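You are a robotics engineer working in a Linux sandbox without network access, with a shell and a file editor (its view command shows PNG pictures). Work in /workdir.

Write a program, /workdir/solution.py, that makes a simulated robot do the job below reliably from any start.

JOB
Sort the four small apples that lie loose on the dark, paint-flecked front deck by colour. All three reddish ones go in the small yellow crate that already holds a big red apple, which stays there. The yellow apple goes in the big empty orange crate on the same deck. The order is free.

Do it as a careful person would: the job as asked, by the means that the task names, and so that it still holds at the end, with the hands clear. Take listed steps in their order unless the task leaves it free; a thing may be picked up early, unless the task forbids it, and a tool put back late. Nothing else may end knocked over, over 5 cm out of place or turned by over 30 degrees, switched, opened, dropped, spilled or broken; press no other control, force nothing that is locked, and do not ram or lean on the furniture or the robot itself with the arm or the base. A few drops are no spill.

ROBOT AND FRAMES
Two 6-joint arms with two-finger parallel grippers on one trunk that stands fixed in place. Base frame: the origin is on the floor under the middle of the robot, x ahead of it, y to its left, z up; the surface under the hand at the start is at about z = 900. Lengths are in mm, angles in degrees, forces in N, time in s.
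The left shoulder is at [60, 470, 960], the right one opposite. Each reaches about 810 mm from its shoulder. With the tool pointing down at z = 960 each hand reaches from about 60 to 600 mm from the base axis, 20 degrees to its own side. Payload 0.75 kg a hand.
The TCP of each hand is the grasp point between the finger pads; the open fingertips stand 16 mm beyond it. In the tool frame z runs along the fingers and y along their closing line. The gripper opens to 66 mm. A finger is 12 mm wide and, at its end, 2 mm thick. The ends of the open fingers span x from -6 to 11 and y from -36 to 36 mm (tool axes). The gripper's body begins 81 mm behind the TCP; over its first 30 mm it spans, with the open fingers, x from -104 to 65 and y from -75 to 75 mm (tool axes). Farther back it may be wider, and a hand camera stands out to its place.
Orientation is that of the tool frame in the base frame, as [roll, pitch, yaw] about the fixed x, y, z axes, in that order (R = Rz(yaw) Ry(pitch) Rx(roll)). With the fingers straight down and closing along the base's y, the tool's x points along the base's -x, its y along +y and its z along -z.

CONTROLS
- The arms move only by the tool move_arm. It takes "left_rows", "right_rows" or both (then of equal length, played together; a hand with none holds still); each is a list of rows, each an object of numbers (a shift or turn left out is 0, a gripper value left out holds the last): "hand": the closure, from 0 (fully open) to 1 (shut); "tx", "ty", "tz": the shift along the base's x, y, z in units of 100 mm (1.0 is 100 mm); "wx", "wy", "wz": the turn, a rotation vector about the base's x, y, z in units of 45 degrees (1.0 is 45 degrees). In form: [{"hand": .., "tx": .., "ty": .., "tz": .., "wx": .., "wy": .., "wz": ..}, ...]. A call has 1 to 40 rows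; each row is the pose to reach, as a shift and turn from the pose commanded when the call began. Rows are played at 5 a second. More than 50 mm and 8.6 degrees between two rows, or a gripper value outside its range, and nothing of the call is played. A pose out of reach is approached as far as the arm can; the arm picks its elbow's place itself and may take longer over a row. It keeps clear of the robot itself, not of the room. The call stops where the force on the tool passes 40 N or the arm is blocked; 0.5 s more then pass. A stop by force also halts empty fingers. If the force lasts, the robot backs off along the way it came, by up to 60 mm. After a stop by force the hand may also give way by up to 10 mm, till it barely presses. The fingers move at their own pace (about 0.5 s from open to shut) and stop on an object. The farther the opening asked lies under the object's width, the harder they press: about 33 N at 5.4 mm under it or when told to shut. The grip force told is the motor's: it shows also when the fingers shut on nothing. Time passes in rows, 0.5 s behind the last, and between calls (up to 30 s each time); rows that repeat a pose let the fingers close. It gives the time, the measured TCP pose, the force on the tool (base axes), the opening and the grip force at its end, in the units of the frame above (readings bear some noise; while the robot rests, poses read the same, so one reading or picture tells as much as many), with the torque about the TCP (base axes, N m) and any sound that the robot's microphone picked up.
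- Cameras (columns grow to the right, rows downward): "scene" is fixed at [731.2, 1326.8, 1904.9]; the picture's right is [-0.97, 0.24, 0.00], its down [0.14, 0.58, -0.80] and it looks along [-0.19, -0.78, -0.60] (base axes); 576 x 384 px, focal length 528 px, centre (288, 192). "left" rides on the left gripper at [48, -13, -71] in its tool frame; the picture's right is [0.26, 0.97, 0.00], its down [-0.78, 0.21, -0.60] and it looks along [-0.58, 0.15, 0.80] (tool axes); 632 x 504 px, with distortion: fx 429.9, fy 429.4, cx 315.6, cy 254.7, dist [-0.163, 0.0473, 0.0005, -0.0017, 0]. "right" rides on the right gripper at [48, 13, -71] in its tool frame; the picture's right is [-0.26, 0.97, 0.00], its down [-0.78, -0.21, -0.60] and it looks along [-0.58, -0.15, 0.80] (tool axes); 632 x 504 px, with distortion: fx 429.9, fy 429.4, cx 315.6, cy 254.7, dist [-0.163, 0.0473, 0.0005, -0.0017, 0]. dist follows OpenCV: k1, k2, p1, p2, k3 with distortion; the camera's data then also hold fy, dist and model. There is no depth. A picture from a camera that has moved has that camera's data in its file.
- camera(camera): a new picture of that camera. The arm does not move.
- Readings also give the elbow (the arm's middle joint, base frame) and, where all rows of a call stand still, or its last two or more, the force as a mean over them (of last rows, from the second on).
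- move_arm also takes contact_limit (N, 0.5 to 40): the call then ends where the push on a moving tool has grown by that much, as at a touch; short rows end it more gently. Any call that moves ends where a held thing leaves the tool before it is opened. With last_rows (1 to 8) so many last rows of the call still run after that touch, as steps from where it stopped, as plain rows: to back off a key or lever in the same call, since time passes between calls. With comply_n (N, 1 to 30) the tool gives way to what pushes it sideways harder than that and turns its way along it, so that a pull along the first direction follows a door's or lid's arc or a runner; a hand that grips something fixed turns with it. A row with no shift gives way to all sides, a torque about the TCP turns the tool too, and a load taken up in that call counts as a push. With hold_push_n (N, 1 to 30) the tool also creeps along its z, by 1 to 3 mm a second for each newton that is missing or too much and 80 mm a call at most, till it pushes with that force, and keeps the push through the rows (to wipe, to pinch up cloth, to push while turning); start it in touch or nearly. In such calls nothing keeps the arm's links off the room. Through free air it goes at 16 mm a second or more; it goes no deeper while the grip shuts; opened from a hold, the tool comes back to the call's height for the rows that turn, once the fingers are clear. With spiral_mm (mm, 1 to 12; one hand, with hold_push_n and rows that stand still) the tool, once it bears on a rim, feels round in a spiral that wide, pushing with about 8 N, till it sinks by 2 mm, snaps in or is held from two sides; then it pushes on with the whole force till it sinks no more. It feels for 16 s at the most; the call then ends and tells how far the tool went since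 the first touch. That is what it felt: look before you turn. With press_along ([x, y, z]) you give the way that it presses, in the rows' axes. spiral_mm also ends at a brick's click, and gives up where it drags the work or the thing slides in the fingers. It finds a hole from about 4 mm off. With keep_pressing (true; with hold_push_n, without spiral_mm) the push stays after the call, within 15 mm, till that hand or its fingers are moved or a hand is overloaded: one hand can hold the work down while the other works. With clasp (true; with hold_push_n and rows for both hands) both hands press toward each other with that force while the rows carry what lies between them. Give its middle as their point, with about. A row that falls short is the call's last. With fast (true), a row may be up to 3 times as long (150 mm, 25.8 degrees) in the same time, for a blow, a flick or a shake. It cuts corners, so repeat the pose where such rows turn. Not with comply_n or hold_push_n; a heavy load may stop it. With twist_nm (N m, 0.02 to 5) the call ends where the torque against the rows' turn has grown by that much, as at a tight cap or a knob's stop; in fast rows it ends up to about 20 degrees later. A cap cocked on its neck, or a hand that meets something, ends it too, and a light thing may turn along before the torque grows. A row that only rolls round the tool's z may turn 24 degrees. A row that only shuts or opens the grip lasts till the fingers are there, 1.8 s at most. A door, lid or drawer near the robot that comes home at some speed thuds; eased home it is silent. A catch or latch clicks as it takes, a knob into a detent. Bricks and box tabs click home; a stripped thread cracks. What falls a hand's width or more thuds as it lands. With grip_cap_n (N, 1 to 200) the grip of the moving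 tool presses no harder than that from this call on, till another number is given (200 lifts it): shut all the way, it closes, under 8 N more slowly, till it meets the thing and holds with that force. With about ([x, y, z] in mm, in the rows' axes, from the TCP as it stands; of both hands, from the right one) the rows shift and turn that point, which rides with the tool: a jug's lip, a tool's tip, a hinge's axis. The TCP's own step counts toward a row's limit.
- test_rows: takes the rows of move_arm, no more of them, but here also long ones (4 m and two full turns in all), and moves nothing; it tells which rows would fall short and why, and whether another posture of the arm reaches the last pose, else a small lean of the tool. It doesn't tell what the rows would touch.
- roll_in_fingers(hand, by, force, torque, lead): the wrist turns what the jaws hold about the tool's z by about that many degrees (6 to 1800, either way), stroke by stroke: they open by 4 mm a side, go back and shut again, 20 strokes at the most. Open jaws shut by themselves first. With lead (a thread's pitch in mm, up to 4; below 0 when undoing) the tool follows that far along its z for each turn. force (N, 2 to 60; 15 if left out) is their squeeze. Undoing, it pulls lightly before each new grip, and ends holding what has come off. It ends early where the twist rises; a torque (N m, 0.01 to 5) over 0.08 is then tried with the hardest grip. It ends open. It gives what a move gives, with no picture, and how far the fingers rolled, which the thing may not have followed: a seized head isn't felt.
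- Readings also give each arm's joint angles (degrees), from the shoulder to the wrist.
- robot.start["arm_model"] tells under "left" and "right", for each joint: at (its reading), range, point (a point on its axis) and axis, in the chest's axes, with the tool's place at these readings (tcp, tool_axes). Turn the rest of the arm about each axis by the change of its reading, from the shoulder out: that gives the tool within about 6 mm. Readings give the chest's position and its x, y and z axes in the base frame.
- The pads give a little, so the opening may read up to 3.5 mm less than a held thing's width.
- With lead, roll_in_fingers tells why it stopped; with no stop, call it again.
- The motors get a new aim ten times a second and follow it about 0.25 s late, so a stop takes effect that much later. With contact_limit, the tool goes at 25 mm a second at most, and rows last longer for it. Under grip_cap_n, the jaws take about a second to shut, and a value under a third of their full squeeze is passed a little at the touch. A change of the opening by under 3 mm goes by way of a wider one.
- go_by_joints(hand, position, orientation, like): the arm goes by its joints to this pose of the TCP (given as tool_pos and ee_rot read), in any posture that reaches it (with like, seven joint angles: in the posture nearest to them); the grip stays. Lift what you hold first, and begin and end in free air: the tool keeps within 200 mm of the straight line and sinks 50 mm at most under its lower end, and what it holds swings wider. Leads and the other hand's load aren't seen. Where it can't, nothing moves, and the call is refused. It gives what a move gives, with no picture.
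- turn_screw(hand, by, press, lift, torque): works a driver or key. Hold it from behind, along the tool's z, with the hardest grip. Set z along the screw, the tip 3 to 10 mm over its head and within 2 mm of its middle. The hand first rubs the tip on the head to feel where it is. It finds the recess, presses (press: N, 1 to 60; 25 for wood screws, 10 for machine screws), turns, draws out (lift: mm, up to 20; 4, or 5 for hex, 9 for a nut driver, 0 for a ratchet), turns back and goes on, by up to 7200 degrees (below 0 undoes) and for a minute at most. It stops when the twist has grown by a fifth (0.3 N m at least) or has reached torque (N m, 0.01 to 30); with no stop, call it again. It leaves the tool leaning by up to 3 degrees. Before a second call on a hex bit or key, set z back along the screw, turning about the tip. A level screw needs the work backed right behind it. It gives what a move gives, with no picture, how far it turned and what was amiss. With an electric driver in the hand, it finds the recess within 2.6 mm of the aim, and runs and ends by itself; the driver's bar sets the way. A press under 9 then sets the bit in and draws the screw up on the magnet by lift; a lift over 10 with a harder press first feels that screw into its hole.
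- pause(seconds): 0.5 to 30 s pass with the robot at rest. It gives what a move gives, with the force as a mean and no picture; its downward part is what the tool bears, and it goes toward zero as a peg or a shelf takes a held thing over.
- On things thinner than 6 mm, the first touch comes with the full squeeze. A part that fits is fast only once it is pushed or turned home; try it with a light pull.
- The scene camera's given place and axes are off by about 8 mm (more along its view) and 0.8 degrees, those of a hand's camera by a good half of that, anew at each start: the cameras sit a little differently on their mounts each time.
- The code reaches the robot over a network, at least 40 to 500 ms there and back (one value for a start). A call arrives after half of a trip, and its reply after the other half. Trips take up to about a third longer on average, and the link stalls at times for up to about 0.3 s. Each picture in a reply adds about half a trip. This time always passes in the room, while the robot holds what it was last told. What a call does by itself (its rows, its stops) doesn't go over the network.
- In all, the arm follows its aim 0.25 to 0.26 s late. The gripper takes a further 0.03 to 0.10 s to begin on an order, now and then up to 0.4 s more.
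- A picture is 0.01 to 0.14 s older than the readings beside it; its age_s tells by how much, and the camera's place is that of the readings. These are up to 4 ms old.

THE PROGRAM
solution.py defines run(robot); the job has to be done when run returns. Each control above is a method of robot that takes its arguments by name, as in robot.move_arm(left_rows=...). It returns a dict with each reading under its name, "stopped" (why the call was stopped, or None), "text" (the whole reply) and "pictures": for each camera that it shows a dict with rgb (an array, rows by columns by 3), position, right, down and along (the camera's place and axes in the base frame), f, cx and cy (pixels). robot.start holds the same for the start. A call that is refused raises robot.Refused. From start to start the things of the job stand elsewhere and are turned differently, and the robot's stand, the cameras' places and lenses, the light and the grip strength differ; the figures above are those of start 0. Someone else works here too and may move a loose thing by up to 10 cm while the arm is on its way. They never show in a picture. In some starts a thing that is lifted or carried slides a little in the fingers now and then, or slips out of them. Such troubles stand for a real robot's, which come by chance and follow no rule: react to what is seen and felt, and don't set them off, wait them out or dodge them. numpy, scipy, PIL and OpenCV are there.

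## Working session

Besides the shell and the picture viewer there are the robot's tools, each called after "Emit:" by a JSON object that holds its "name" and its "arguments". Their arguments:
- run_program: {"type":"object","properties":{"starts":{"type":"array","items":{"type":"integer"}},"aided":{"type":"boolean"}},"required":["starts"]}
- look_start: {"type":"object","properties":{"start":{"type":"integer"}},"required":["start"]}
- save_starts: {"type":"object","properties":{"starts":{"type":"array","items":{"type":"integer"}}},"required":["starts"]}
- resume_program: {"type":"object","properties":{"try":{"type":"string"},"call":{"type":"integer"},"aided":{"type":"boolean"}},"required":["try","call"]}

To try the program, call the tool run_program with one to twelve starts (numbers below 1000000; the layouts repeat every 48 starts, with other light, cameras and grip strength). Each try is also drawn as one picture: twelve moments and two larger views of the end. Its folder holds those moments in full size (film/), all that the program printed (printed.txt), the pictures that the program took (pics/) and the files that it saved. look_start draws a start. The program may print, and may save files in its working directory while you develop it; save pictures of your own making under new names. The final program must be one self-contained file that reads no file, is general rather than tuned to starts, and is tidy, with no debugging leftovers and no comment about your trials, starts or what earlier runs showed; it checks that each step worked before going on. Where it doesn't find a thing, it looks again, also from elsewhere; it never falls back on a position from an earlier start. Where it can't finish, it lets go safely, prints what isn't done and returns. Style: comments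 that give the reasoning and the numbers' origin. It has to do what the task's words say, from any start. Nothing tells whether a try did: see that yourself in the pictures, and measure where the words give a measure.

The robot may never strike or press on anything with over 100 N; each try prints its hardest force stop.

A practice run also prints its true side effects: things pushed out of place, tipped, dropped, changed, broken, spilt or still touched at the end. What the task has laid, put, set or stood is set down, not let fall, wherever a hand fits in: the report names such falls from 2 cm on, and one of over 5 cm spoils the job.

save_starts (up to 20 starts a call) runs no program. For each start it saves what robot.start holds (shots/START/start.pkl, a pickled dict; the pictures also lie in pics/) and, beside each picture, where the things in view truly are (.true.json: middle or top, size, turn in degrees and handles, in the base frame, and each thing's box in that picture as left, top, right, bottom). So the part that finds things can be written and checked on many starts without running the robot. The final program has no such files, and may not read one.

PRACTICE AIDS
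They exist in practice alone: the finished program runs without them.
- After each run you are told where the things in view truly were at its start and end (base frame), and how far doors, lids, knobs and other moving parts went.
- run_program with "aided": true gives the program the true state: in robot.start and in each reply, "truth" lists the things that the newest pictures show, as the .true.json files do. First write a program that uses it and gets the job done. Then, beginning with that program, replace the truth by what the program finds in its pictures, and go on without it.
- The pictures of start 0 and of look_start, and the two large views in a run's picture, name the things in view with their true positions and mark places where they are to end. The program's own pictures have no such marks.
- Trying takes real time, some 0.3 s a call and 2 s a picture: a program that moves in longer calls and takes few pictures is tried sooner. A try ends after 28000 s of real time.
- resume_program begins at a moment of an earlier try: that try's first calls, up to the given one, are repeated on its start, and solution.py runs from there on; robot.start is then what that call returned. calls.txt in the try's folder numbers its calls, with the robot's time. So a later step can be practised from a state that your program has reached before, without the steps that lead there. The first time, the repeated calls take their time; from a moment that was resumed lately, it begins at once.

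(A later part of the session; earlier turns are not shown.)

```bash
cd /workdir && cat dev/logger.py dev/debug.py && cat parts/40_plan.py && sed -n 136,143p runs/016_start97/calls.txt | cut -c1-400; ls runs/016_start97 runs/016_start97/film
```

```text
import pickle as _pk, time as _time
np.set_printoptions(suppress=True, precision=1, linewidth=200)
class Logged:
    def __init__(s, r): s._r = r; s.start = r.start; s.Refused = r.Refused; s.log = [('start', {}, r.start)]
    def __getattr__(s, n):
        def f(**k):
            o = getattr(s._r, n)(**k); s.log.append((n, k, o)); return o
        return f
    def save(s): _pk.dump(s.log, open('log.pkl', 'wb'))


_run = run
_state = {}
def _truth():
    T = {}
    for n, k, o in _state['r'].log:
        for t in o.get('truth') or []: T[t['size'][0]] = t
    return T
def DBG(*a, apple=None, narrow=None, held=None, crate=None, note=None, ev=None, crates=None):
    if note is not None: note.ev = ev; return
    if a == ('',): return
    a = list(a); T = _truth()
    if T and crates: a += ['TRUE'] + [np.r_[T[c.half[0] * 2]['centre'][:2] - c.fit[:2], (T[c.half[0] * 2]['yaw'] - c.fit[2] + 90) % 180 - 90] for c in crates if c.half[0] * 2 in T]
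    if T and apple is not None:
        t = min(T.values(), key=lambda t: norm(t['centre'] - apple.centre)); a += ['TRUE', t['size'][0], t['centre'] - apple.centre, 'narrow@%.0f' % ((np.degrees(np.arctan2(narrow[1], narrow[0])) - t['yaw']) % 180)]
    if T and held is not None:
        t = min([t for t in T.values() if t['size'][0] < 70], key=lambda t: norm(t['centre'] - held)); c = T[crate.half[0] * 2]
        yaw = crate.fit[2] + (c['yaw'] - crate.fit[2] + 90) % 180 - 90
        a += ['RELERR', about(Z, crate.fit[2] - yaw) @ (t['centre'] - np.r_[c['centre'][:2], 0]) + np.r_[crate.fit[:2], 0] - held, 'tilt', t['tilt']]
    print('#%d' % (len(_state['r'].log) - 1), *['%.1f' % x if isinstance(x, float) else x for x in a], file=_state['f'], flush=True)
def run(robot):
    r = _state['r'] = Logged(robot); _state['f'] = open('dbg.txt', 'w'); views = []; na = Job.note_apples
    def note(s, v, *a, **k):
        views.append((v.picture, v.eye, v.axes, np.packbits(v.free), [c.fit for c in s.crates], list(_truth().values()), len(r.log) - 1)); return na(s, v, *a, **k)
    Job.note_apples = note; vi = View.__init__
    def init(s, p, *a): vi(s, p, *a); s.picture = p
    View.__init__ = init; t0 = _time.time()
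    try: _run(r)
    finally:
        _pk.dump((r.log, views), open('log.pkl', 'wb')); Job.note_apples = na; View.__init__ = vi; DBG('real time', _time.time() - t0)


# ---------------------------------------------------------------------------------------------
# Planning
# ---------------------------------------------------------------------------------------------

PAD = 3.0  # the pads' middle, in the tool's x
STANDOFF = 58.0  # with an apple's middle this far ahead, the fingertips are 8 mm clear of its top
MACHINE = 800.0  # the machine behind the crates overhangs the deck from a little beyond this x
REACH = 755.0  # how far from the shoulder a hand can grasp on the deck, leaning by 60 degrees
UNFIT = 1000.0  # the cost of a pose that can't be used

# Lean beyond the least that reaches, side lean and spin.
ATTITUDES = [(-15, 40), (-40, 40), (-175, 175)]


def clearance(arm, p, R, things, ground):
    """The gripper's least distance from the things, the machine and what the apple lies on.

    The ground's height is known better than the things' places, so it is granted 6 mm.
    """
    points = arm.gripper_points(p, R)
    gaps = [points[..., 2] - ground + 6, MACHINE - points[..., 0]] + [t.distance(points) for t in things]
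    return (np.min(gaps, axis=0) - arm.gripper[:, 3]).min(-1)


def tightness(gap):
    """A cost for coming close: none from 16 mm on, steep below the 6 mm that places may be off."""
    return (np.maximum(16 - gap, 0) / 5) ** 2 + np.maximum(6 - gap, 0) ** 2 + UNFIT * (gap < -4)


def strain(arm, q):
    """A cost for a stretched arm, whose friction reads as force, and for a wound-up wrist."""
    beyond = np.maximum(JOINT_MIN - q + arm.bias, q - arm.bias - JOINT_MAX).max(-1)
    return ((np.maximum(STRETCHED + 10 - lever(q), 0) / 45) ** 3 + (np.maximum(112 - lever(q), 0) / 2) ** 2
            + (np.maximum(48 - q[..., 2], 0) / 15) ** 2 + (q[..., 3] / 60) ** 2 + (q[..., 5] / 300) ** 2
            + (UNFIT + 100 * beyond) * (beyond > 0))


def tipping(up, other, snug):
    """A cost for setting an apple down at another tilt than it lay, both given as up in tool axes.

    Up to 15 degrees or so it rocks back, beyond that it rolls. One that fills the gripper must not
    roll about any axis but the closing line, or it jams between the open fingers.
    """
    return 4 * np.tanh((angle(up, other) / 22) ** 2) + snug * (np.degrees(up[..., 1] - other[..., 1]) / 7) ** 2


def grasp_clearance(arm, p, R, apple, things):
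    """The clearance on the way to a grasp, which runs along the fingers."""
    near = [t for t in things if t is not apple and t.distance(apple.centre) < 220]
    return np.min([clearance(arm, p - back * R[..., 2], R, near, apple.ground) for back in (0, 20, 40, STANDOFF)], axis=0)


def way_out(R):
    """The steepest direction in which the open fingers slide off an apple without pushing it."""
    closing = R[..., 1]
    return unit(Z - closing * closing[..., 2:])


def plan_grasps(arm, apple, things, narrow, depth=3.0, up=None):
    """Attitudes to grasp the apple in, with their costs, cheapest first.

    The apple's middle is to lie depth beyond the TCP. If narrow is given, the fingers are to close
    along that direction; if up is, the apple will be set down with that tool direction upward.
    """
    def attitudes(v):
        return arm.attitude(apple.centre, arm.least_lean(apple.centre) + v[:, 0], v[:, 1], v[:, 2])

    def cost(v):
        R = attitudes(v)
        p = apple.centre - R @ [PAD, 0, depth]
        total = (np.maximum(*[strain(arm, arm.joints(p - back * R[:, :, 2], R)) for back in (0, STANDOFF + 25)])
                 + tightness(grasp_clearance(arm, p, R, apple, things) - 2) + (angle(R[:, 2], -Z) / 40) ** 2)
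        # Apples are up to 10 % wider slantwise than across, so the closing line is kept level.
        total += (np.degrees(R[:, 2, 1]) / (15 if narrow is None else 3)) ** 2
        if narrow is not None:
            total += (np.degrees(R[:, :, 1] @ np.cross(Z, narrow)) / 8) ** 2
        return total if up is None else total + tipping(R[:, 2], up, narrow is not None)

    samples, costs = evolve(cost, ATTITUDES, [15, 20, 20])
    return attitudes(samples), costs


def plan_release(arm, area, things, radius, snug, more, ups, up_costs, in_hand=None):
    """The cheapest pose to let an apple go in, such that so many more can follow it.

    The area gives bounds for two numbers and a function that makes ground points of them. The
    apple is upright when one of the tool directions ups is, each at its cost. Before the grasp,
    its place in the hand is still to be chosen. Gives the pose, that place and the cost.
    """
    bounds, ground_points = area
    middle = ground_points(np.mean(bounds, axis=1)[None])[0]
    things = [t for t in things if t.distance(middle) < 300]

    def poses(v):
        spot = ground_points(v[:, :2]) + FLAT * radius * Z
        R = arm.attitude(spot, arm.least_lean(spot) + v[:, 2], v[:, 3], v[:, 4])
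        held = PAD * X + v[:, 5:6] * Z if in_hand is None else np.broadcast_to(in_hand, spot.shape)
        return spot + np.maximum(v[:, 6:], 0) * Z - np.einsum("nij,nj->ni", R, held), R, spot, held

    def room_cost(v):
        p, R, _, held = poses(v)
        # Where the hand doesn't fit in all the way, it may stop a little short of the ground.
        short = np.maximum(v[:, 6], 0)
        return (strain(arm, arm.joints(p, R)) + tightness(release_clearance(arm, p, R, held, radius, things, middle[2]))
                + (held[:, 2] / 7) ** 2 + short / 2 + (np.maximum(short - 8, 0) / 2) ** 2)

    def cost(v):
        return room_cost(v) + (tipping(poses(v)[1][:, None, 2], ups, snug) + up_costs).min(1)

    samples, own = evolve(cost, [*bounds, *ATTITUDES, (-1, 4 if snug else 7), (-30, 30)],
                          [15, 15, 1000, 1000, 120, 1000, 1000])
    p, R, spot, held = poses(samples)
    total = own
    if more:
        # after[i, j]: what release j costs on top once an apple lies at spot i.
        to_hand = (norm(arm.gripper_points(p, R) - spot[:, None, None], axis=-1) - arm.gripper[:, 3]).min(-1)
        gap = np.minimum(to_hand, norm(spot - spot[:, None], axis=-1) - radius) - radius + LEEWAY
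        after = np.minimum(tightness(gap), 200)
        second = room_cost(samples) + after
        total = own + (second if more == 1 else second + (second[:, None] + after).min(-1)).min(-1)
    best = total.argmin()
    return (p[best], R[best]), held[best], own[best]


def release_clearance(arm, p, R, in_hand, radius, things, ground):
    """The clearance of the hand and the apple in it at a release, and of the hand on its way out."""
    centre = p + np.einsum("...ij,...j->...i", R, in_hand)
    return np.min([clearance(arm, p + out * way_out(R), R, things, ground) for out in (0, 25)]
                  + [t.distance(centre) - radius + 2 for t in things], axis=0)


def plan_look(arm, point, distance, level, slant, wrist=None):
    """Joint angles at which the hand is above the level and its camera sees the point from about that distance.

    It looks down on it as steeply as it can; slant is the angle off the vertical that still does.
    wrist, if given, is the forearm roll and wrist pitch to come near to.
    """
    def poses(v):
        R = arm.attitude(point, v[:, 0], v[:, 1], v[:, 2])
        # The point is to show in the picture's upper middle, which the fingers leave free.
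        ray = R @ (unit(np.array([0, -0.22, 1])) @ arm.lens_axes)
        return point - distance * v[:, 3:] * ray - R @ arm.lens, R, ray

    def cost(v):
        p, R, ray = poses(v)
        q = arm.joints(p, R)
        total = (2 * strain(arm, q) + tightness(clearance(arm, p, R, [], level - 10))
                 + (angle(ray, -Z) / slant) ** 2 + ((v[:, 3] - 1) / 0.15) ** 2)
        # With its shoulder leaning far back, the arm errs in other ways than it does at work.
        total += (np.minimum(q[:, 1] + 20, 0) / 7) ** 2
        return total if wrist is None else total + (norm(q[:, 3:5] - wrist, axis=1) / 12) ** 2

    samples, costs = evolve(cost, [(-30, 80), *ATTITUDES[1:], (0.7, 2)], [30, 40, 60, 10])
    if costs[0] >= UNFIT:
        raise Setback(f"the {arm.side} hand can't look there")
    return arm.joints(*poses(samples[:1])[:2])[0]
136 329.9 s move_arm
137 330.1 s camera
138 330.4 s camera
139 335.1 s move_arm
140 336.7 s move_arm
141 337.6 s move_arm
142 341.5 s move_arm
143 342.6 s move_arm
runs/016_start97:
calls.txt
dbg.txt
film
film.png
log.pkl
pics
printed.txt
solution.py

runs/016_start97/film:
00_0s.png
01_38s.png
02_72s.png
03_143s.png
04_189s.png
05_235s.png
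06_285s.png
07_360s.png
08_446s.png
09_509s.png
10_559s.png
11_592s.png
```

```bash
cd /workdir && cat parts/20_things.py parts/35_calibrate.py
```

```text
# ---------------------------------------------------------------------------------------------
# Things
#
# Each thing has three numbers, its fit, that pictures must tell. outline() gives points of its
# outline as a camera sees it, with the directions out of it there, in the thing's own axes;
# place() takes such points to the base frame. Both also work on many fits at once.
# ---------------------------------------------------------------------------------------------

DECK = 900.0
# Measured on the crates: both have upright walls and floors this thick and corners this round,
# and the foot is this much narrower than the rim on each side.
WALL, FLOOR, CORNER, FOOT_INSET = 17.0, 7.0, 22.0, 3.3
FLAT = 0.9  # the height of an apple's middle over the radius of its outline
BIG = 37.0  # a radius between the small apples' (29 to 34 mm) and the big one's (41 mm)
LEEWAY = 4.0  # how much nearer than to other things the hand may come to a small apple in a crate


def corner_distance(x, y):
    """Signed distance from the quarter plane where both x and y are negative."""
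    return np.hypot(np.maximum(x, 0), np.maximum(y, 0)) + np.minimum(np.maximum(x, y), 0)


class Crate:
    """An open crate standing on the deck. Its fit is x, y and the bearing of its long side."""

    def __init__(self, colour, tint, length, width, height):
        self.colour, self.tint = colour, tint
        self.half, self.rim = np.array([length, width]) / 2, DECK + height
        self.fit = None

    def place(self, fit, local):
        return local @ about(Z, -fit[..., 2]) + fit[..., None, :] * [1, 1, 0]

    def outline(self, fit, eye, count=48):
        """A side that faces the camera shows its foot against the background, any other its rim."""
        out = np.repeat([X, Y, -X, -Y], count // 4, axis=0)
        along = np.cross(Z, out) * np.tile(np.linspace(-1, 1, count // 4), 4)[:, None]
        local = out * np.r_[self.half, 0] + along * np.r_[self.half - CORNER, 0]
        ahead = ((eye - self.place(fit, local)) * (out @ about(Z, -fit[..., 2]))).sum(-1, keepdims=True)
        facing = ahead * (self.rim - DECK) > FOOT_INSET * (eye[2] - self.rim)
        return local + np.where(facing, (DECK + 3.5) * Z - FOOT_INSET * out, self.rim * Z), out

    def likeness(self, view):
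        return view.tinted(self.tint)

    def off_by(self, fit):
        """About how far the corners would lie from where they are, with that other fit."""
        return norm(fit[:2] - self.fit[:2]) + norm(self.half) * abs(np.sin(np.radians(fit[2] - self.fit[2])))

    def outside(self, points):
        """How far points lie outside the outer wall, seen from above; below zero within it."""
        local = (points[..., :2] - self.fit[:2]) @ about(Z, self.fit[2])[:2, :2]
        return corner_distance(*np.moveaxis(np.abs(local) - self.half + CORNER, -1, 0)) - CORNER

    def distance(self, points):
        return corner_distance(np.abs(self.outside(points) + WALL / 2) - WALL / 2, points[..., 2] - self.rim)

    def hides(self, points, eye):
        """Whether a wall stands between the points and the eye."""
        to_rim = (eye - points) * (self.rim - points[..., 2:]) / (eye[2] - points[..., 2:])
        way = [self.outside(points + share * to_rim) for share in (0, 0.5, 1)]
        return (np.min(way, axis=0) < 3) & (np.max(way, axis=0) > -WALL - 3)

    def floor(self):
        """Where an apple's middle may go: bounds in the crate's axes, and the points that they mean."""
        x, y = self.half - WALL - 30
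        return [(-x, x), (-y, y)], lambda v: self.place(self.fit, np.c_[v, np.full(len(v), DECK + FLOOR)])


class Patch:
    """A small part of the deck to set an apple down on."""

    def __init__(self, middle):
        self.middle = middle

    def floor(self):
        return [(-10, 10)] * 2, lambda v: np.c_[v + self.middle[:2], np.full(len(v), DECK)]


class Apple:
    """A ball lying on the deck or in a crate. Its fit is x, y and the radius."""

    def __init__(self, fit, crate):
        self.fit, self.crate = np.array(fit, float), crate
        self.big = self.radius > BIG
        self.doubt = 10.0  # how far off its place may be
        self.sighted = True  # not so from when it is set down till a picture shows it there
        self.hues = []  # its hue in each view that showed it
        self.radii = []  # its radius in each view that showed it whole and from afar
        self.tries = 0  # how often a hand has set out for it

    def inherit(self, earlier):
        """Take over what is known of the apple seen about here before, unless that looked quite different."""
        alike = self.colour == earlier.colour or abs(np.median(self.hues) - np.median(earlier.hues)) < 0.2
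        if alike and self.big == earlier.big:
            self.hues, self.radii, self.tries = earlier.hues + self.hues, earlier.radii + self.radii, earlier.tries
            if earlier.doubt < self.doubt and norm(earlier.centre - self.centre) < 2 * self.doubt:
                self.fit, self.crate, self.doubt = earlier.fit, earlier.crate, earlier.doubt

    @property
    def ground(self):
        return DECK + FLOOR if self.crate else DECK

    @property
    def colour(self):
        """Hues are under 0.40 on the reddish apples and over 0.50 on the yellow one."""
        return "big" if self.big else "yellow" if np.median(self.hues) > 0.45 else "red"

    @property
    def centre(self):
        return self.place(self.fit, np.zeros((1, 3)))[0]

    @property
    def radius(self):
        return self.fit[2]

    @property
    def girth(self):
        return np.median(self.radii or [self.radius])

    def place(self, fit, local):
        """Its own axes are scaled to the radius."""
        fit = fit[..., None, :]
        return local * fit[..., 2:] + fit * [1, 1, FLAT] + self.ground * Z

    def outline(self, fit, eye, count=48):
        centre = self.place(fit, np.zeros((1, 3)))
        radius = norm(self.place(fit, X[None]) - centre, axis=-1, keepdims=True)
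        toward, sine = unit(eye - centre), radius / norm(eye - centre, axis=-1, keepdims=True)
        first = unit(np.cross(toward, X))
        round_it = np.linspace(0, 2 * np.pi, count, endpoint=False)[:, None]
        local = (sine * toward + np.sqrt(np.abs(1 - sine ** 2))
                 * (first * np.cos(round_it) + np.cross(toward, first) * np.sin(round_it)))
        return local, local / radius

    def likeness(self, view):
        return view.fruit

    def distance(self, points):
        """The big apple gets a wider berth; a touch does no harm to a small one that is in its crate."""
        berth = 2 if self.big else -LEEWAY if self.crate else 0
        return norm(points - self.centre, axis=-1) - self.radius - berth


class HeldApple(Apple):
    """A ball between the fingers. Its fit is x and z in the tool frame, and the radius."""

    def place(self, fit, local):
        fit = fit[..., None, :]
        return local * fit[..., 2:] + fit[..., :2] @ [X, Z]


# ---------------------------------------------------------------------------------------------
# Calibration
# ---------------------------------------------------------------------------------------------

# The outline that an open finger shows the hand's camera, in the tool frame (measured in its
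# pictures): down the outer edge, across the tip and up the inner edge.
FINGER_OUTLINE = np.array([(15.2, 48.2, -17.6), (8.0, 33.2, 17.4), (-2.0, 33.0, 16.8), (-14.2, 36.3, -18.2)])
# How far off the scene camera is said to be, and how large the parts of an arm's error usually are.
SCENE_DOUBT = np.repeat([8, 0.8], 3)
ARM_DOUBT = np.array([1, 0.6, 1, 2.5, 2, 3, 5, 4, 4, 0.45, 0.45, 0.45])


def find_mount(arm, pictures):
    """The camera's true place and axes on the gripper, from where the open fingers show."""
    # The fingers are darker than anything else; the clipping keeps bright things from counting more.
    light = np.mean([np.log(np.clip(View(picture).rgb.max(2), 30, 130)) for picture in pictures], axis=0)
    view = View(pictures[0], arm.given_lens, arm.given_axes)
    lines = [np.linspace(a, b, count)[1:-1] for outline in (FINGER_OUTLINE, FINGER_OUTLINE[::-1] * [1, -1, 1])
             for a, b, count in zip(outline, outline[1:], (22, 9, 22))]
    points = np.vstack(lines)
    normal = unit(np.vstack([np.gradient(view.project(line), axis=0) for line in lines]))[:, ::-1] * [-1, 1]

    def light_at(uv):
        return map_coordinates(light, [uv[..., 1], uv[..., 0]], order=1, cval=np.nan)

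    shifts = grid(*[range(-14, 15)] * 3)
    uv = view.project(points - shifts[:, None])
    contrast = np.nan_to_num(np.clip(light_at(uv + 4 * normal) - light_at(uv - 4 * normal), -0.3, 0.4)).mean(1)
    error = np.r_[shifts[contrast.argmax()], 0, 0, 0]
    for reach in (8, 5, 3):
        across = view.shifted(error).project(points) + normal * np.arange(-reach, reach, 0.25)[:, None, None]
        rise = np.nan_to_num(gaussian_filter1d(light_at(across), 3, axis=0, order=1, mode="nearest"))
        edge, found = across[rise.argmax(0), np.arange(len(points))], rise.max(0) > 0.012
        error = least_squares(
            lambda e: np.r_[((view.shifted(e).project(points) - edge) * normal).sum(1)[found], e[:3] / 4, e[3:] / 0.3],
            error, loss="soft_l1").x
    return view.shifted(error).eye, view.shifted(error).axes


def align(scene, looks, crates, apples):
    """Find the errors of the scene camera and of the arms that make all views show the same things.

    looks gives, for each arm, its views with the joint angles that they were taken at. Gives the
    corrected views, the scene's first, and each arm's error, and moves the things to where they then are.
    """
    things = [*crates, *apples]
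    first_fits = np.array([thing.fit for thing in things])
    # Neighbouring edge points err together, the more so on apples, which aren't quite balls.
    weights = [0.5] * len(crates) + [0.15] * len(apples)

    def unpack(numbers):
        errors, fits = np.split(numbers[6:], [len(looks) * len(ARM_DOUBT)])
        errors = dict(zip(looks, errors.reshape(len(looks), -1)))
        views = [view.placed(*arm.camera(q, errors[arm])) for arm in looks for view, q in looks[arm]]
        return [scene.shifted(numbers[:6])] + views, errors, fits.reshape(-1, 3)

    def residuals(numbers):
        views, errors, fits = unpack(numbers)
        parts = [numbers[:6] / SCENE_DOUBT, ((fits - first_fits) / [60, 60, 4]).ravel()]
        for arm, error in errors.items():
            # All of an arm's errors together leave the fingertips only some millimetres off.
            q = np.mean([q for _, q in looks[arm]], axis=0)
            parts += [error / ARM_DOUBT, (arm.pose(q + error[:6])[0] + error[6:9] - arm.pose(q)[0]) / 5]
        return np.concatenate(parts + [weights[t] * misfit(views[v], things[t], fits[t], edge, reach / 3)
                                       for v, t, edge in found])

    numbers = np.concatenate([np.zeros(6), *[rough_error(arm, looks[arm], things) for arm in looks], *first_fits])
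    views, errors, _ = unpack(numbers)
    for reach in (25, 15, 8, 4, 4):
        found = [(v, t, edges(view, thing, min(reach, 15), crates) if thing in apples else edges(view, thing, reach))
                 for v, view in enumerate(views) for t, thing in enumerate(things)]
        found = [item for item in found if len(item[2][0]) > 3]
        numbers = least_squares(residuals, numbers, max_nfev=10, ftol=1e-4).x
        views, errors, fits = unpack(numbers)
        for thing, fit in zip(things, fits):
            thing.fit = fit
    DBG('align', *[f"{v}{'yo'[t]}:{(np.abs(misfit(views[v], things[t], fits[t], e, 10)) < 2).sum()}/{len(e[0])}" for v, t, e in found if t < 2])
    return views, errors


def rough_error(arm, looks, things):
    """A first guess: the wrist's errors, which are the large ones, and a level shift for all others."""
    def cost(trials):
        total = (norm(trials[:, 3:], axis=1) / 100) ** 2
        for view, q in looks:
            eye, axes = arm.camera(q, np.pad(trials, [(0, 0), (3, 4)]))
            back = np.swapaxes(axes, 1, 2) @ view.axes
            for thing in things:
                total -= outline_score(view, thing, thing.fit, lambda points: (points - eye[:, None]) @ back + view.eye)
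        return total

    return np.pad(evolve(cost, [(-10, 10)] * 3 + [(-70, 70)] * 2, [5, 4, 7, 50, 50], keep=25)[0][0], (3, 4))
```

```bash
cd /workdir && cat parts/30_see.py
```

```text
# ---------------------------------------------------------------------------------------------
# Seeing
# ---------------------------------------------------------------------------------------------

# The part of the deck that is searched, in x and in y: all that the hands reach, with a margin.
FIELD = [(230, 900), (-620, 760)]


class View:
    """A picture with the place (eye) and axes of its camera."""

    def __init__(self, picture, eye=None, axes=None):
        self.eye = np.array(picture["position"], float) if eye is None else eye
        self.axes = camera_axes(picture) if axes is None else axes
        self.focal = np.array([picture["f"], picture.get("fy", picture["f"])])
        self.middle = np.array([picture["cx"], picture["cy"]])
        self.distortion = picture.get("dist", np.zeros(5))[:4]
        self.from_hand = False
        self.rgb = cv2.GaussianBlur(picture["rgb"].astype(np.float32), (0, 0), 0.8)
        red, green, blue = np.moveaxis(self.rgb, -1, 0)
        # Apples and crates are warm, if pale where overexposed; the deck with its rust and flecks is not.
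        self.warm = (red - blue > 42) & ((blue < 0.66 * red) | (red > 220)) & (green < 1.03 * red)
        # Glare adds green and blue to a crate's colour at about 0.7 to 1, so this stays the same
        # from its shady side to its sunny one.
        self.tint = (green - 0.7 * blue) / (red + 1)
        self.deck = blue > green + 2  # the deck's paint is purple, grass and leaves are not
        self.fruit = self.warm
        self.free = np.zeros_like(self.warm)  # where the robot isn't in the way
        self.free[2:-2, 2:-2] = True

    def edge_gaps(self):
        """For each of 12 bearings, how far each pixel is from an edge that faces about that way."""
        slopes = np.array([cv2.Sobel(self.rgb, cv2.CV_32F, *order) for order in ((1, 0), (0, 1))])
        steepest = norm(slopes, axis=0).argmax(-1)[None, ..., None]
        across, down = np.take_along_axis(slopes, steepest, -1)[..., 0]
        edge = cv2.Canny(across.astype(np.int16), down.astype(np.int16), 20, 40, L2gradient=True) > 0
        facing = np.arctan2(down, across)
        alike = np.abs(np.sin(facing - np.arange(12)[:, None, None] * np.pi / 12)) < np.sin(np.radians(15))
        return np.array([cv2.distanceTransform(np.uint8(~mask), cv2.DIST_L2, 3) for mask in edge & alike])

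    def tinted(self, tint):
        return self.warm & (np.abs(self.tint - tint) < 0.04 + 0.1 * tint)

    def placed(self, eye, axes):
        """The same picture with its camera elsewhere."""
        other = copy.copy(self)
        other.eye, other.axes = eye, axes
        return other

    def shifted(self, error):
        """The error is a shift and a turn of the camera."""
        return self.placed(self.eye + error[:3], self.axes @ turn(error[3:]).T)

    def project(self, points):
        x, y, ahead = np.moveaxis((points - self.eye) @ self.axes.T, -1, 0)
        # What lies beside or behind the camera is put far outside the picture.
        ahead = np.maximum(ahead, 0.4 * np.hypot(x, y) + 1e-6)
        x, y = x / ahead, y / ahead
        k1, k2, p1, p2 = self.distortion
        r2 = x * x + y * y
        gain = 1 + k1 * r2 + k2 * r2 * r2 + 2 * (p1 * y + p2 * x)
        return np.stack([x * gain + p2 * r2, y * gain + p1 * r2], -1) * self.focal + self.middle

    def pixels(self, points):
        """Row and column of points; those out of sight land on the border, which isn't free."""
        column, row = np.moveaxis(np.rint(self.project(points)).astype(int), -1, 0)
        return np.clip(row, 0, self.free.shape[0] - 1), np.clip(column, 0, self.free.shape[1] - 1)

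    def cover(self, points, thickness):
        """The pixels of the convex body that the points span."""
        body = points[:, None] + thickness * unit(grid(*[(-1, 0, 1)] * 3))
        hull = cv2.convexHull(np.rint(self.project(body.reshape(-1, 3))).astype(np.int32))
        return cv2.fillConvexPoly(np.zeros(self.free.shape, np.uint8), hull, 1) > 0

    def hide(self, parts):
        for points, thickness in parts:
            self.free &= ~self.cover(points, thickness)

    def mark_fruit(self, crates):
        """Fruit is what is warm and isn't the tint of a crate that is in that part of the picture."""
        self.fruit = self.warm.copy()
        for crate in crates:
            ring = crate.place(crate.fit, crate.outline(crate.fit, self.eye)[0]) * [1, 1, 0]
            self.fruit &= ~(self.tinted(crate.tint) & self.cover(np.vstack([ring + DECK * Z, ring + crate.rim * Z]), 4))

    def doubt(self, points):
        """How far off this view may place things that lie at the points."""
        wobble = 0.014 if self.from_hand else 0.003  # how far off its aim is after calibration, in radians
        return wobble * ((self.eye - points) ** 2).sum(-1) / np.maximum(self.eye[2] - points[..., 2], 1)

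    def sees(self, points, crates=()):
        seen = self.free[self.pixels(points)]
        for crate in crates:
            seen &= ~crate.hides(points, self.eye)
        return seen


def outline_score(view, thing, fits, warp=lambda points: points):
    """For each fit, the share of the outline with the thing's colour within and none without.

    Its colour outside speaks more against a fit than another colour within, which may just hide it.
    """
    like = thing.likeness(view)
    within, without = np.where(like, 1, -0.5) * view.free, -2.0 * like * view.free
    local, out = thing.outline(fits, view.eye, 32 if isinstance(thing, Crate) else 8)
    # Wide margins draw a search toward the thing, narrow ones settle it.
    return np.mean([(within[view.pixels(warp(thing.place(fits, local - margin * out)))]
                     + without[view.pixels(warp(thing.place(fits, local + margin * out)))]).mean(-1)
                    for margin in (6, 16, 36)], axis=0)


def edges(view, thing, reach, crates=()):
    """Follow the picture across the thing's outline, reach mm to either side, to its true edge.

    Gives the outline's points that have an edge, the edges' pixels, the normals there, and how
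    many mm outside the outline the edges lie.
    """
    local, out = thing.outline(thing.fit, view.eye)
    scale = view.focal[0] / norm(thing.place(thing.fit, local) - view.eye, axis=-1).mean()
    # Steps of half a pixel, and 3 pixels more at each end to see what lies on either side of an edge.
    half = int(2 * max(reach * scale, 2)) + 6
    across = thing.place(thing.fit, local + out * np.arange(-half, half + 1)[:, None, None] / (2 * scale))
    uv = view.project(across).astype(np.float32)
    colours = cv2.remap(view.rgb, uv[..., 0], uv[..., 1], cv2.INTER_LINEAR)
    red, green, blue = np.moveaxis(gaussian_filter1d(colours, 1.5, axis=0, order=1), -1, 0)
    like, warm, seen = thing.likeness(view)[view.pixels(across)], view.warm[view.pixels(across)], view.sees(across, crates)
    # Against the deck the warmth falls, whatever its white flecks do; against warm things any colour may change.
    strength = np.where(warm[12:], norm([red, green, blue], axis=0)[6:-6], (blue - red)[6:-6])
    # An apple tinges the floor beside it, so its own colour beyond an edge only makes that count less.
    beyond = np.where(like[12:], 0.0 if isinstance(thing, Crate) else 0.6, 1)
    strength = strength * beyond * (like[:-12] & seen[:-12] & seen[12:])
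    found, step = strength.max(0) > 1.5, strength.argmax(0) + 6
    edge = uv[step, np.arange(len(local))]
    sight = thing.place(thing.fit, local) - view.eye
    outward = thing.place(thing.fit, local + out) - thing.place(thing.fit, local)
    tangent = np.cross(outward, Z if isinstance(thing, Crate) else unit(sight))
    normal = unit(view.project(view.eye + sight + tangent) - view.project(view.eye + sight))[:, ::-1] * [1, -1]
    # An edge is good to 0.6 pixels, and the things' shapes to 0.8 mm.
    return local[found], edge[found], normal[found] / np.hypot(0.6, 0.8 * scale), (step[found] - half) / (2 * scale)


def misfit(view, thing, fit, found, usual):
    """How far the edges lie off the outline; far beyond the usual, they count less and less."""
    local, edge, normal, _ = found
    off = ((view.project(thing.place(fit, local)) - edge) * normal).sum(-1)
    return np.sign(off) * usual * np.sqrt(np.log1p((off / usual) ** 2))


def settle(views, thing, reaches, doubt, crates=()):
    """Fit a thing to its edges in the views. Gives the share of its outline that the best view confirms."""
    prior = thing.fit
    for reach in reaches:
        found = [edges(view, thing, reach, crates) for view in views]
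        thing.fit = least_squares(
            lambda fit: np.concatenate([(fit - prior) / doubt]
                                       + [misfit(v, thing, fit, f, reach / 3) for v, f in zip(views, found)]),
            thing.fit, ftol=1e-4).x
    return max((np.abs(misfit(v, thing, thing.fit, f, 10)) < 2).sum() for v, f in zip(views, found)) / 48


def find_crate(views, crate, bounds=(*FIELD, (0, 180))):
    """Search the views for a crate. Gives the best fit and the share of the outline that it has edges for."""
    def best(fits, count):
        return fits[np.argsort(-sum(outline_score(view, crate, fits) for view in views))[:count]]

    step = np.array([30, 30, 10])
    fits = grid(*[np.arange(*ends, by) for ends, by in zip(bounds, step)])
    # Only fits that have the crate's colour somewhere near their middle are worth a score.
    near_middle = crate.place(fits, grid((-60, 60), (-40, 40), [crate.rim]))
    fits = fits[np.any([crate.likeness(view)[view.pixels(near_middle)] & view.sees(near_middle) for view in views], (0, 2))]
    if not len(fits):
        return None, 0
    trial = copy.copy(crate)
    trial.fit = best((best(fits, 8)[:, None] + step * grid(*[np.linspace(-0.6, 0.6, 5)] * 3)).reshape(-1, 3), 1)[0]
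    share = settle(views, trial, (15, 8, 4), [30, 30, 15])
    return trial.fit, share


def skin_evidence(view, apple, fits, crates):
    """For each fit: how much of that disc is in sight, how much of this is fruit, and how much is not even warm."""
    local, _ = apple.outline(fits, view.eye, 12)
    disc = apple.place(fits, np.concatenate([local * 0.85, local * 0.6, local[:, ::3] * 0.3], 1))
    seen, pixels = view.sees(disc, crates) & (view.doubt(disc.mean(1, keepdims=True)) < 14), view.pixels(disc)
    count = np.maximum(seen.sum(-1), 1)
    return seen.mean(-1), (view.fruit[pixels] & seen).sum(-1) / count, (~view.warm[pixels] & seen).sum(-1) / count


def rim_evidence(view, apple, fits, crates, tolerance):
    """For each fit: the shares of the outline that are in sight with, and without, an edge running along it."""
    rim = apple.place(fits, apple.outline(fits, view.eye, 32)[0])
    uv = view.project(rim)
    run = np.roll(uv, 1, axis=1) - np.roll(uv, -1, axis=1)
    gaps = view.edge_gaps
    bearing = np.rint(np.arctan2(-run[..., 0], run[..., 1]) / np.pi * len(gaps)).astype(int) % len(gaps)
    near = np.hypot(1.2, tolerance * view.focal[0] / norm(rim - view.eye, axis=-1))
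    edge, seen = np.clip(2 - gaps[bearing, *view.pixels(rim)] / (0.7 * near), 0, 1), view.sees(rim, crates)
    return (seen * edge).mean(-1), (seen * (1 - edge)).mean(-1)


def skin_colours(view, apple, crates):
    """Colours from all over the apple's disc, keeping clear of any crate's rim in front of it."""
    local = apple.outline(apple.fit, view.eye)[0] * np.sqrt(np.linspace(0.02, 0.85, 20))[:, None, None]
    disc = apple.place(apple.fit, local.reshape(-1, 3))
    pixels = view.pixels(disc)
    return view.rgb[pixels][view.warm[pixels] & view.sees(disc) & view.sees(disc - 10 * Z, crates)]


def find_apples(view, crates):
    """The apples that a view shows on the deck and in the crates.

    Colour only tells where one might be, since apples tinge the crate round them. Round edges decide.
    """
    view.mark_fruit(crates)
    fits = grid(*[np.arange(*ends, 4) for ends in FIELD], [29, 32, 35, 41])
    probe = Apple(fits[0], None)
    nearly_fruit = cv2.dilate((view.fruit & view.free).astype(np.uint8), np.ones((15, 15))) > 0
    fits = fits[nearly_fruit[view.pixels(probe.place(fits, 0.5 * np.array([X, Y, -X, -Y])))].sum(1) > 1]
    for crate in crates:
        fits = fits[np.abs(crate.outside(fits) + WALL / 2) > fits[:, 2] - 8]
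    in_sight, fruit, cold = skin_evidence(view, probe, fits, crates)
    fits = fits[(in_sight > 0.3) & (fruit > 0.25) & (cold < 0.15)]
    view, apples, scores = copy.copy(view), [], None
    while len(fits):
        if scores is None:
            scores = np.dot([1, -0.5], rim_evidence(view, probe, fits, crates, 3)) * np.sqrt(fits[:, 2] / 32)
        if scores.max() < 0.2:
            break
        fit = fits[scores.argmax()]
        scores[(norm(fits - fit, axis=1) < 15) & ((fits[:, 2] > BIG) == (fit[2] > BIG))] = 0
        apple = Apple(fit, next((crate for crate in crates if crate.outside(fit) < 0), None))
        # A crate's floor is higher than the deck, so the same disc means a place nearer to the camera.
        apple.fit[:2] += (view.eye - fit)[:2] * (apple.ground - DECK) / (view.eye[2] - DECK)
        settle([view], apple, (4, 3), [10, 10, 3], crates)
        (edged,), (bare,) = rim_evidence(view, apple, apple.fit[None], crates, 2)
        red, green, blue = skin_colours(view, apple, crates).T
        around = view.cover(apple.centre[None], 1.6 * apple.radius) & ~view.warm & view.free
        on_deck = view.deck[around].sum() > 0.15 * around.sum()
        if edged < max(0.35, 1.5 * bare) or not 27 < apple.radius < 45 or len(red) < 100 or not (apple.crate or on_deck):
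            continue
        # This hue runs from 0 for red to 1 for yellow. The big apple is a deeper red than the others:
        # a good quarter of it is under 0.08, against 0.15 at the least.
        hue = (green - blue) / (red - blue)
        if not apple.big == (apple.radius > BIG) == (np.percentile(hue, 28) < 0.115):
            continue
        # Reddish apples are partly yellow, so the reddest part tells. Overexposed red looks yellower.
        apple.hues.append(np.percentile(hue, 8) - 0.08 * np.mean(red >= 250))
        apple.doubt = view.doubt(apple.centre) / edged ** 2
        # From close by, an apple with high shoulders looks larger than a wider one without.
        if edged > 0.65 and norm(apple.centre - view.eye) > 270:
            apple.radii.append(apple.radius)
        DBG(note=apple, ev=np.array([edged, bare, *np.ravel(skin_evidence(view, apple, apple.fit[None], crates)), apple.hues[0], np.percentile(hue, 28)]))
        apples.append(apple)
        view.free = view.free & ~view.cover(apple.centre[None], 1.15 * apple.radius)
        fits, scores = fits[norm(fits[:, :2] - fit[:2], axis=1) > 0.75 * (fits[:, 2] + fit[2])], None
    return apples


def narrowest(view, apple):
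    """The level direction in which an apple, seen from above, is narrowest."""
    local, _, _, bulge = edges(view, apple, 5)
    bearing = np.arctan2(local[:, 1], local[:, 0])[:, None] * [1, 2, 3]
    # Of the outline's waves, only the second changes the width.
    waves = np.c_[np.cos(bearing), np.sin(bearing), np.ones(len(local))]
    sizes = least_squares(lambda k: np.r_[waves @ k - bulge, k / 3], np.zeros(7), loss="cauchy", f_scale=0.7).x
    middle = np.arctan2(-sizes[4], -sizes[1]) / 2
    return np.array([np.cos(middle), np.sin(middle), 0])


def find_held(arm, picture, radius):
    """Where the held apple shows in the tool frame. It isn't quite a ball, so only changes of this can be trusted."""
    view = View(picture, arm.lens, arm.lens_axes)
    view.hide([(finger, 1.5) for finger in arm.fingers()])
    fits = grid(range(-20, 26), range(-25, 26), [radius])
    scores = np.dot([1, -0.5], rim_evidence(view, HeldApple(fits[0], None), fits, [], 2.5))
    return np.average(fits[:, :2], axis=0, weights=np.exp(40 * scores)) @ [X, Z]
```

```bash
cd /workdir && cat dev/load.py; cat > /tmp/a.py <<'E'
import pickle,sys,numpy as np
np.set_printoptions(suppress=True,precision=2,linewidth=200)
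log,views=pickle.load(open('runs/016_start97/log.pkl','rb'))
for i in [91,92,100,101,107,108,139,140,148,149,155,156,171,172,178,179,218,219,249,250]:
    n,k,o=log[i]
    print(i,n,len(k.get('right_rows',[])),o['right_tool_pos'],o['right_joint angles'],o['right_ft_force'],o['right_moment'],o['right_opening'])
print(log[140][2]['text'])
for t in log[138][2]['truth']: print(t)
for t in log[220][2]['truth']: print(t)
E
python /tmp/a.py; ls runs/016_start97/pics | head -80 | tr '\n' ' '
```

```text
import sys,glob,time;sys.path.insert(0,'/workdir/dev')
import util
from util import pics,grid,shot,pickle,json
for _f in sorted(glob.glob('/workdir/parts/*.py')): exec(compile(open(_f).read(),_f,'exec'))
np.set_printoptions(suppress=True,precision=1,linewidth=200)
def DBG(*a,note=None,ev=None,**k):
    if note is not None:note.ev=ev
class Fake:
    Refused=KeyError
    def __init__(s,start): s.start=start
def from_truth(T):
    C={'yellow':Crate('yellow',.48,345,245,85.7),'orange':Crate('orange',.275,490,345,101.5)};A=[]
    for t in T:
        if 'crate' in t['name']: C['yellow' if 'yellow' in t['name'] else 'orange'].fit=np.array([*t['centre'][:2],t['yaw']],float)
    for t in T:
        if 'apple' in t['name']:
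            c=np.array(t['centre']);a=Apple([c[0],c[1],np.mean(t['size'])/2],next((k for k in C.values() if k.fit is not None and k.outside(c)<0),None));a.hues=[.6 if t['size'][0]==58 else .2];a.t=t;A.append(a)
    return C,sorted(A,key=lambda a:a.fit[1])
def show(v,things,sc=1):
    im=cv2.resize(np.ascontiguousarray((v.rgb[...,::-1]+np.array([70,0,0])*~v.free[...,None]).clip(0,255).astype('u1')),None,fx=sc,fy=sc)
    for t in things:
        if t.fit is None: continue
        for q in (v.project(t.place(t.fit,t.outline(t.fit,v.eye,96 if isinstance(t,Crate) else 32)[0]))+.5)*sc-.5: cv2.circle(im,tuple(q.round().astype(int)),1,{'red':(0,255,0),'yellow':(255,255,0),'big':(255,255,255)}.get(t.colour,(255,0,255)),-1)
    return im
def views_of(run):
    log,vs=pickle.load(open(f'/workdir/runs/{run}/log.pkl','rb'));out=[]
    for pic,eye,axes,free,fits,T,n in vs:
        v=View(pic,eye,axes);v.free=np.unpackbits(free)[:v.free.size].reshape(v.free.shape)>0
        C=[Crate('yellow',.48,345,245,85.7),Crate('orange',.275,490,345,101.5)]
        for c,f in zip(C,fits):c.fit=f
        v.C=C;v.T=T;v.n=n;v.is_scene=v.free.shape[0]==384;v.from_hand=not v.is_scene;out.append(v)
    return log,out
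91 move_arm 6 [749.1, -177.2, 948.8] [23.3, 55.9, 0.0, 38.2, -1.9, 28.8, -2.9] [-32.5, -13.6, -1.8] [0.07, -0.19, 0.02] 51.5
92 move_arm 3 [750.9, -176.2, 948.6] [23.3, 56.2, 0.0, 38.1, -1.8, 27.8, -3.0] [-15.1, -4.6, 6.3] [-0.03, 0.02, -0.01] 51.5
100 move_arm 6 [749.7, -178.2, 952.8] [23.2, 55.3, 0.0, 39.1, -2.0, 27.7, -4.0] [4.6, 1.2, 4.0] [-0.09, 0.12, 0.02] 51.5
101 move_arm 4 [750.6, -177.5, 948.4] [23.2, 55.6, 0.0, 39.6, -2.0, 26.5, -4.0] [5.0, 2.8, 10.9] [-0.19, 0.52, -0.05] 51.5
107 move_arm 6 [681.8, -155.1, 956.9] [23.3, 56.0, 0.0, 27.3, 14.3, 61.1, 15.0] [-30.4, -13.3, -6.1] [0.2, -0.25, -0.04] 51.5
108 move_arm 3 [682.4, -155.2, 946.2] [23.3, 56.7, 0.0, 27.6, 14.2, 60.6, 15.0] [6.7, 1.4, 5.3] [-0.09, 0.42, 0.08] 51.5
139 move_arm 6 [743.7, -193.4, 952.3] [23.6, 54.2, 0.0, 38.9, -10.4, 34.0, 50.0] [-1.4, -1.2, 3.8] [0.02, 0.09, -0.04] 55.5
140 move_arm 4 [745.9, -193.6, 944.5] [23.5, 55.1, 0.0, 38.7, -10.7, 33.2, 50.5] [-24.2, -10.5, 5.5] [0.06, -0.16, 0.03] 55.5
148 move_arm 6 [743.4, -203.6, 951.0] [23.6, 52.3, 0.0, 43.5, -16.3, 31.0, 58.2] [5.6, 2.1, 5.8] [-0.08, 0.45, -0.16] 55.5
149 move_arm 4 [743.9, -202.0, 944.4] [23.5, 52.9, 0.0, 43.5, -15.4, 30.2, 57.5] [-25.7, -12.0, 3.9] [0.06, 0.0, 0.04] 55.5
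155 move_arm 6 [743.2, -201.9, 952.0] [23.2, 54.5, 0.0, 37.3, -10.5, 37.4, 50.2] [6.2, 0.9, 5.4] [-0.19, 0.39, -0.06] 55.5
156 move_arm 4 [743.9, -201.3, 944.6] [23.1, 55.0, 0.0, 37.7, -10.5, 36.5, 50.3] [-29.4, -11.7, 3.1] [0.13, -0.28, 0.09] 55.5
171 move_arm 7 [740.9, -205.7, 948.0] [22.8, 52.7, 0.0, 41.8, -10.5, 34.1, 53.6] [-15.7, -7.3, 0.3] [-0.17, 0.35, -0.05] 55.5
172 move_arm 3 [742.7, -205.3, 944.3] [22.8, 53.1, 0.0, 41.9, -10.9, 33.1, 54.1] [6.0, 2.3, 8.2] [-0.11, 0.44, -0.11] 55.5
178 move_arm 6 [746.7, -181.1, 949.6] [22.0, 54.5, 0.0, 40.8, 6.2, 27.9, 29.2] [-12.0, -4.6, 0.6] [0.12, -0.39, -0.02] 55.5
179 move_arm 4 [747.7, -180.9, 945.5] [22.0, 54.9, 0.0, 40.8, 6.2, 27.3, 29.1] [-17.6, -5.9, 5.0] [-0.02, -0.1, 0.02] 55.5
218 move_arm 6 [743.4, -193.8, 947.5] [22.7, 53.1, 0.0, 42.5, -4.9, 29.8, 49.9] [-27.9, -11.8, -2.6] [0.06, -0.12, 0.03] 60.6
219 move_arm 3 [744.2, -193.3, 946.0] [22.7, 53.3, 0.0, 42.7, -5.0, 29.1, 49.9] [-31.9, -11.6, 1.2] [0.02, -0.26, -0.06] 60.6
249 move_arm 6 [682.9, -228.8, 949.1] [21.9, 52.1, 0.0, 32.7, -2.8, 66.5, -163.7] [4.0, 2.4, 5.6] [-0.24, 0.36, -0.04] 54.6
250 move_arm 4 [683.5, -228.3, 934.7] [21.9, 53.0, 0.0, 33.5, -2.6, 65.5, -163.8] [-0.8, 0.0, 6.4] [-0.29, 0.4, -0.06] 54.6
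time_s: 336.7
left_tool_pos: [288.4, 471.7, 1187.7]
left_ee_rot: [179.5, 1.8, -37.3]
left_ft_force: [-0.4, -0.8, -0.7]
left_moment: [0.0, -0.02, -0.01]
left_opening: 66.0
left_finger_force: 0.1
left_joint angles: [0.1, -18.5, 0.0, 84.1, -0.7, 116.1, 142.5]
left_elbow: [21.0, 469.9, 1262.9]
right_tool_pos: [745.9, -193.6, 944.5]
right_ee_rot: [140.5, 40.0, 144.2]
right_ft_force: [-24.2, -10.5, 5.5]
right_moment: [0.06, -0.16, 0.03]
right_opening: 55.5
right_finger_force: 32.6
right_joint angles: [23.5, 55.1, 0.0, 38.7, -10.7, 33.2, 50.5]
right_elbow: [317.0, -358.2, 1083.1]
right joints allow a turn about the tool's z of: [120.0, -220.0]
chest position: [0.0, -0.0, 959.9]
chest axes: [[1.0, 0.0, 0.0002], [0.0, 1.0, 0.0], [-0.0002, 0.0, 1.0]]
stops so far: 2, the hardest at 40 N
{'name': 'undersized apple', 'centre': [669.0, -151.0, 936.0], 'size': [60.0, 60.0, 59.0], 'yaw': 171.0, 'tilt': 0, 'foot_top_z': [907.0, 966.0]}
{'name': 'yellow picking crate', 'centre': [729.0, -170.0, 942.0], 'size': [345.0, 245.0, 85.0], 'yaw': 90.0, 'tilt': 0, 'foot_top_z': [900.0, 985.0]}
{'name': 'undersized apple', 'centre': [739.0, -193.0, 1026.0], 'size': [61.0, 63.0, 59.0], 'yaw': -100.0, 'tilt': 59, 'foot_top_z': [974.0, 1079.0]}
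{'name': 'undersized apple', 'centre': [532.0, -169.0, 931.0], 'size': [66.0, 67.0, 65.0], 'yaw': 6.0, 'tilt': 4, 'foot_top_z': [896.0, 967.0]}
{'name': 'undersized apple', 'centre': [574.0, 392.0, 934.0], 'size': [58.0, 59.0, 56.0], 'yaw': -49.0, 'tilt': 4, 'foot_top_z': [904.0, 965.0]}
{'name': 'crate', 'centre': [646.0, 463.0, 950.0], 'size': [490.0, 345.0, 100.0], 'yaw': -179.0, 'tilt': 0, 'foot_top_z': [900.0, 1000.0]}
{'name': 'apple', 'centre': [779.0, -271.0, 945.0], 'size': [80.0, 81.0, 75.0], 'yaw': 90.0, 'tilt': 0, 'foot_top_z': [907.0, 982.0]}
{'name': 'undersized apple', 'centre': [671.0, -146.0, 936.0], 'size': [60.0, 60.0, 59.0], 'yaw': 171.0, 'tilt': 0, 'foot_top_z': [907.0, 966.0]}
{'name': 'yellow picking crate', 'centre': [729.0, -170.0, 942.0], 'size': [345.0, 245.0, 85.0], 'yaw': 90.0, 'tilt': 0, 'foot_top_z': [900.0, 985.0]}
{'name': 'undersized apple', 'centre': [511.0, -311.0, 929.0], 'size': [61.0, 63.0, 59.0], 'yaw': -72.0, 'tilt': 0, 'foot_top_z': [900.0, 959.0]}
{'name': 'undersized apple', 'centre': [742.0, -197.0, 947.0], 'size': [66.0, 67.0, 65.0], 'yaw': 11.0, 'tilt': 34, 'foot_top_z': [896.0, 997.0]}
{'name': 'undersized apple', 'centre': [574.0, 392.0, 934.0], 'size': [58.0, 59.0, 56.0], 'yaw': -49.0, 'tilt': 4, 'foot_top_z': [904.0, 965.0]}
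{'name': 'crate', 'centre': [646.0, 463.0, 950.0], 'size': [490.0, 345.0, 100.0], 'yaw': -179.0, 'tilt': 0, 'foot_top_z': [900.0, 1000.0]}
{'name': 'apple', 'centre': [779.0, -271.0, 945.0], 'size': [80.0, 81.0, 75.0], 'yaw': 90.0, 'tilt': 0, 'foot_top_z': [907.0, 982.0]}
000_left.json 000_left.png 000_right.json 000_right.png 000_scene.json 000_scene.png 003_scene.json 003_scene.png 007_right.json 007_right.png 013_right.json 013_right.png 021_right.json 021_right.png 024_right.json 024_right.png 032_left.json 032_left.png 036_left.json 036_left.png 040_left.json 040_left.png 047_left.json 047_left.png 048_scene.json 048_scene.png 049_scene.json 049_scene.png 056_left.json 056_left.png 060_scene.json 060_scene.png 061_left.json 061_left.png 063_left.json 063_left.png 065_left.json 065_left.png 070_left.json 070_left.png 071_left.json 071_left.png 076_left.json 076_left.png 077_scene.json 077_scene.png 081_left.json 081_left.png 087_left.json 087_left.png 088_scene.json 088_scene.png 093_right.json 093_right.png 097_scene.json 097_scene.png 098_right.json 098_right.png 100_right.json 100_right.png 102_right.json 102_right.png 106_right.json 106_right.png 108_right.json 108_right.png 111_right.json 111_right.png 112_scene.json 112_scene.png 121_right.json 121_right.png 122_scene.json 122_scene.png 129_right.json 129_right.png 130_scene.json 130_scene.png 133_right.json 133_right.png 
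```

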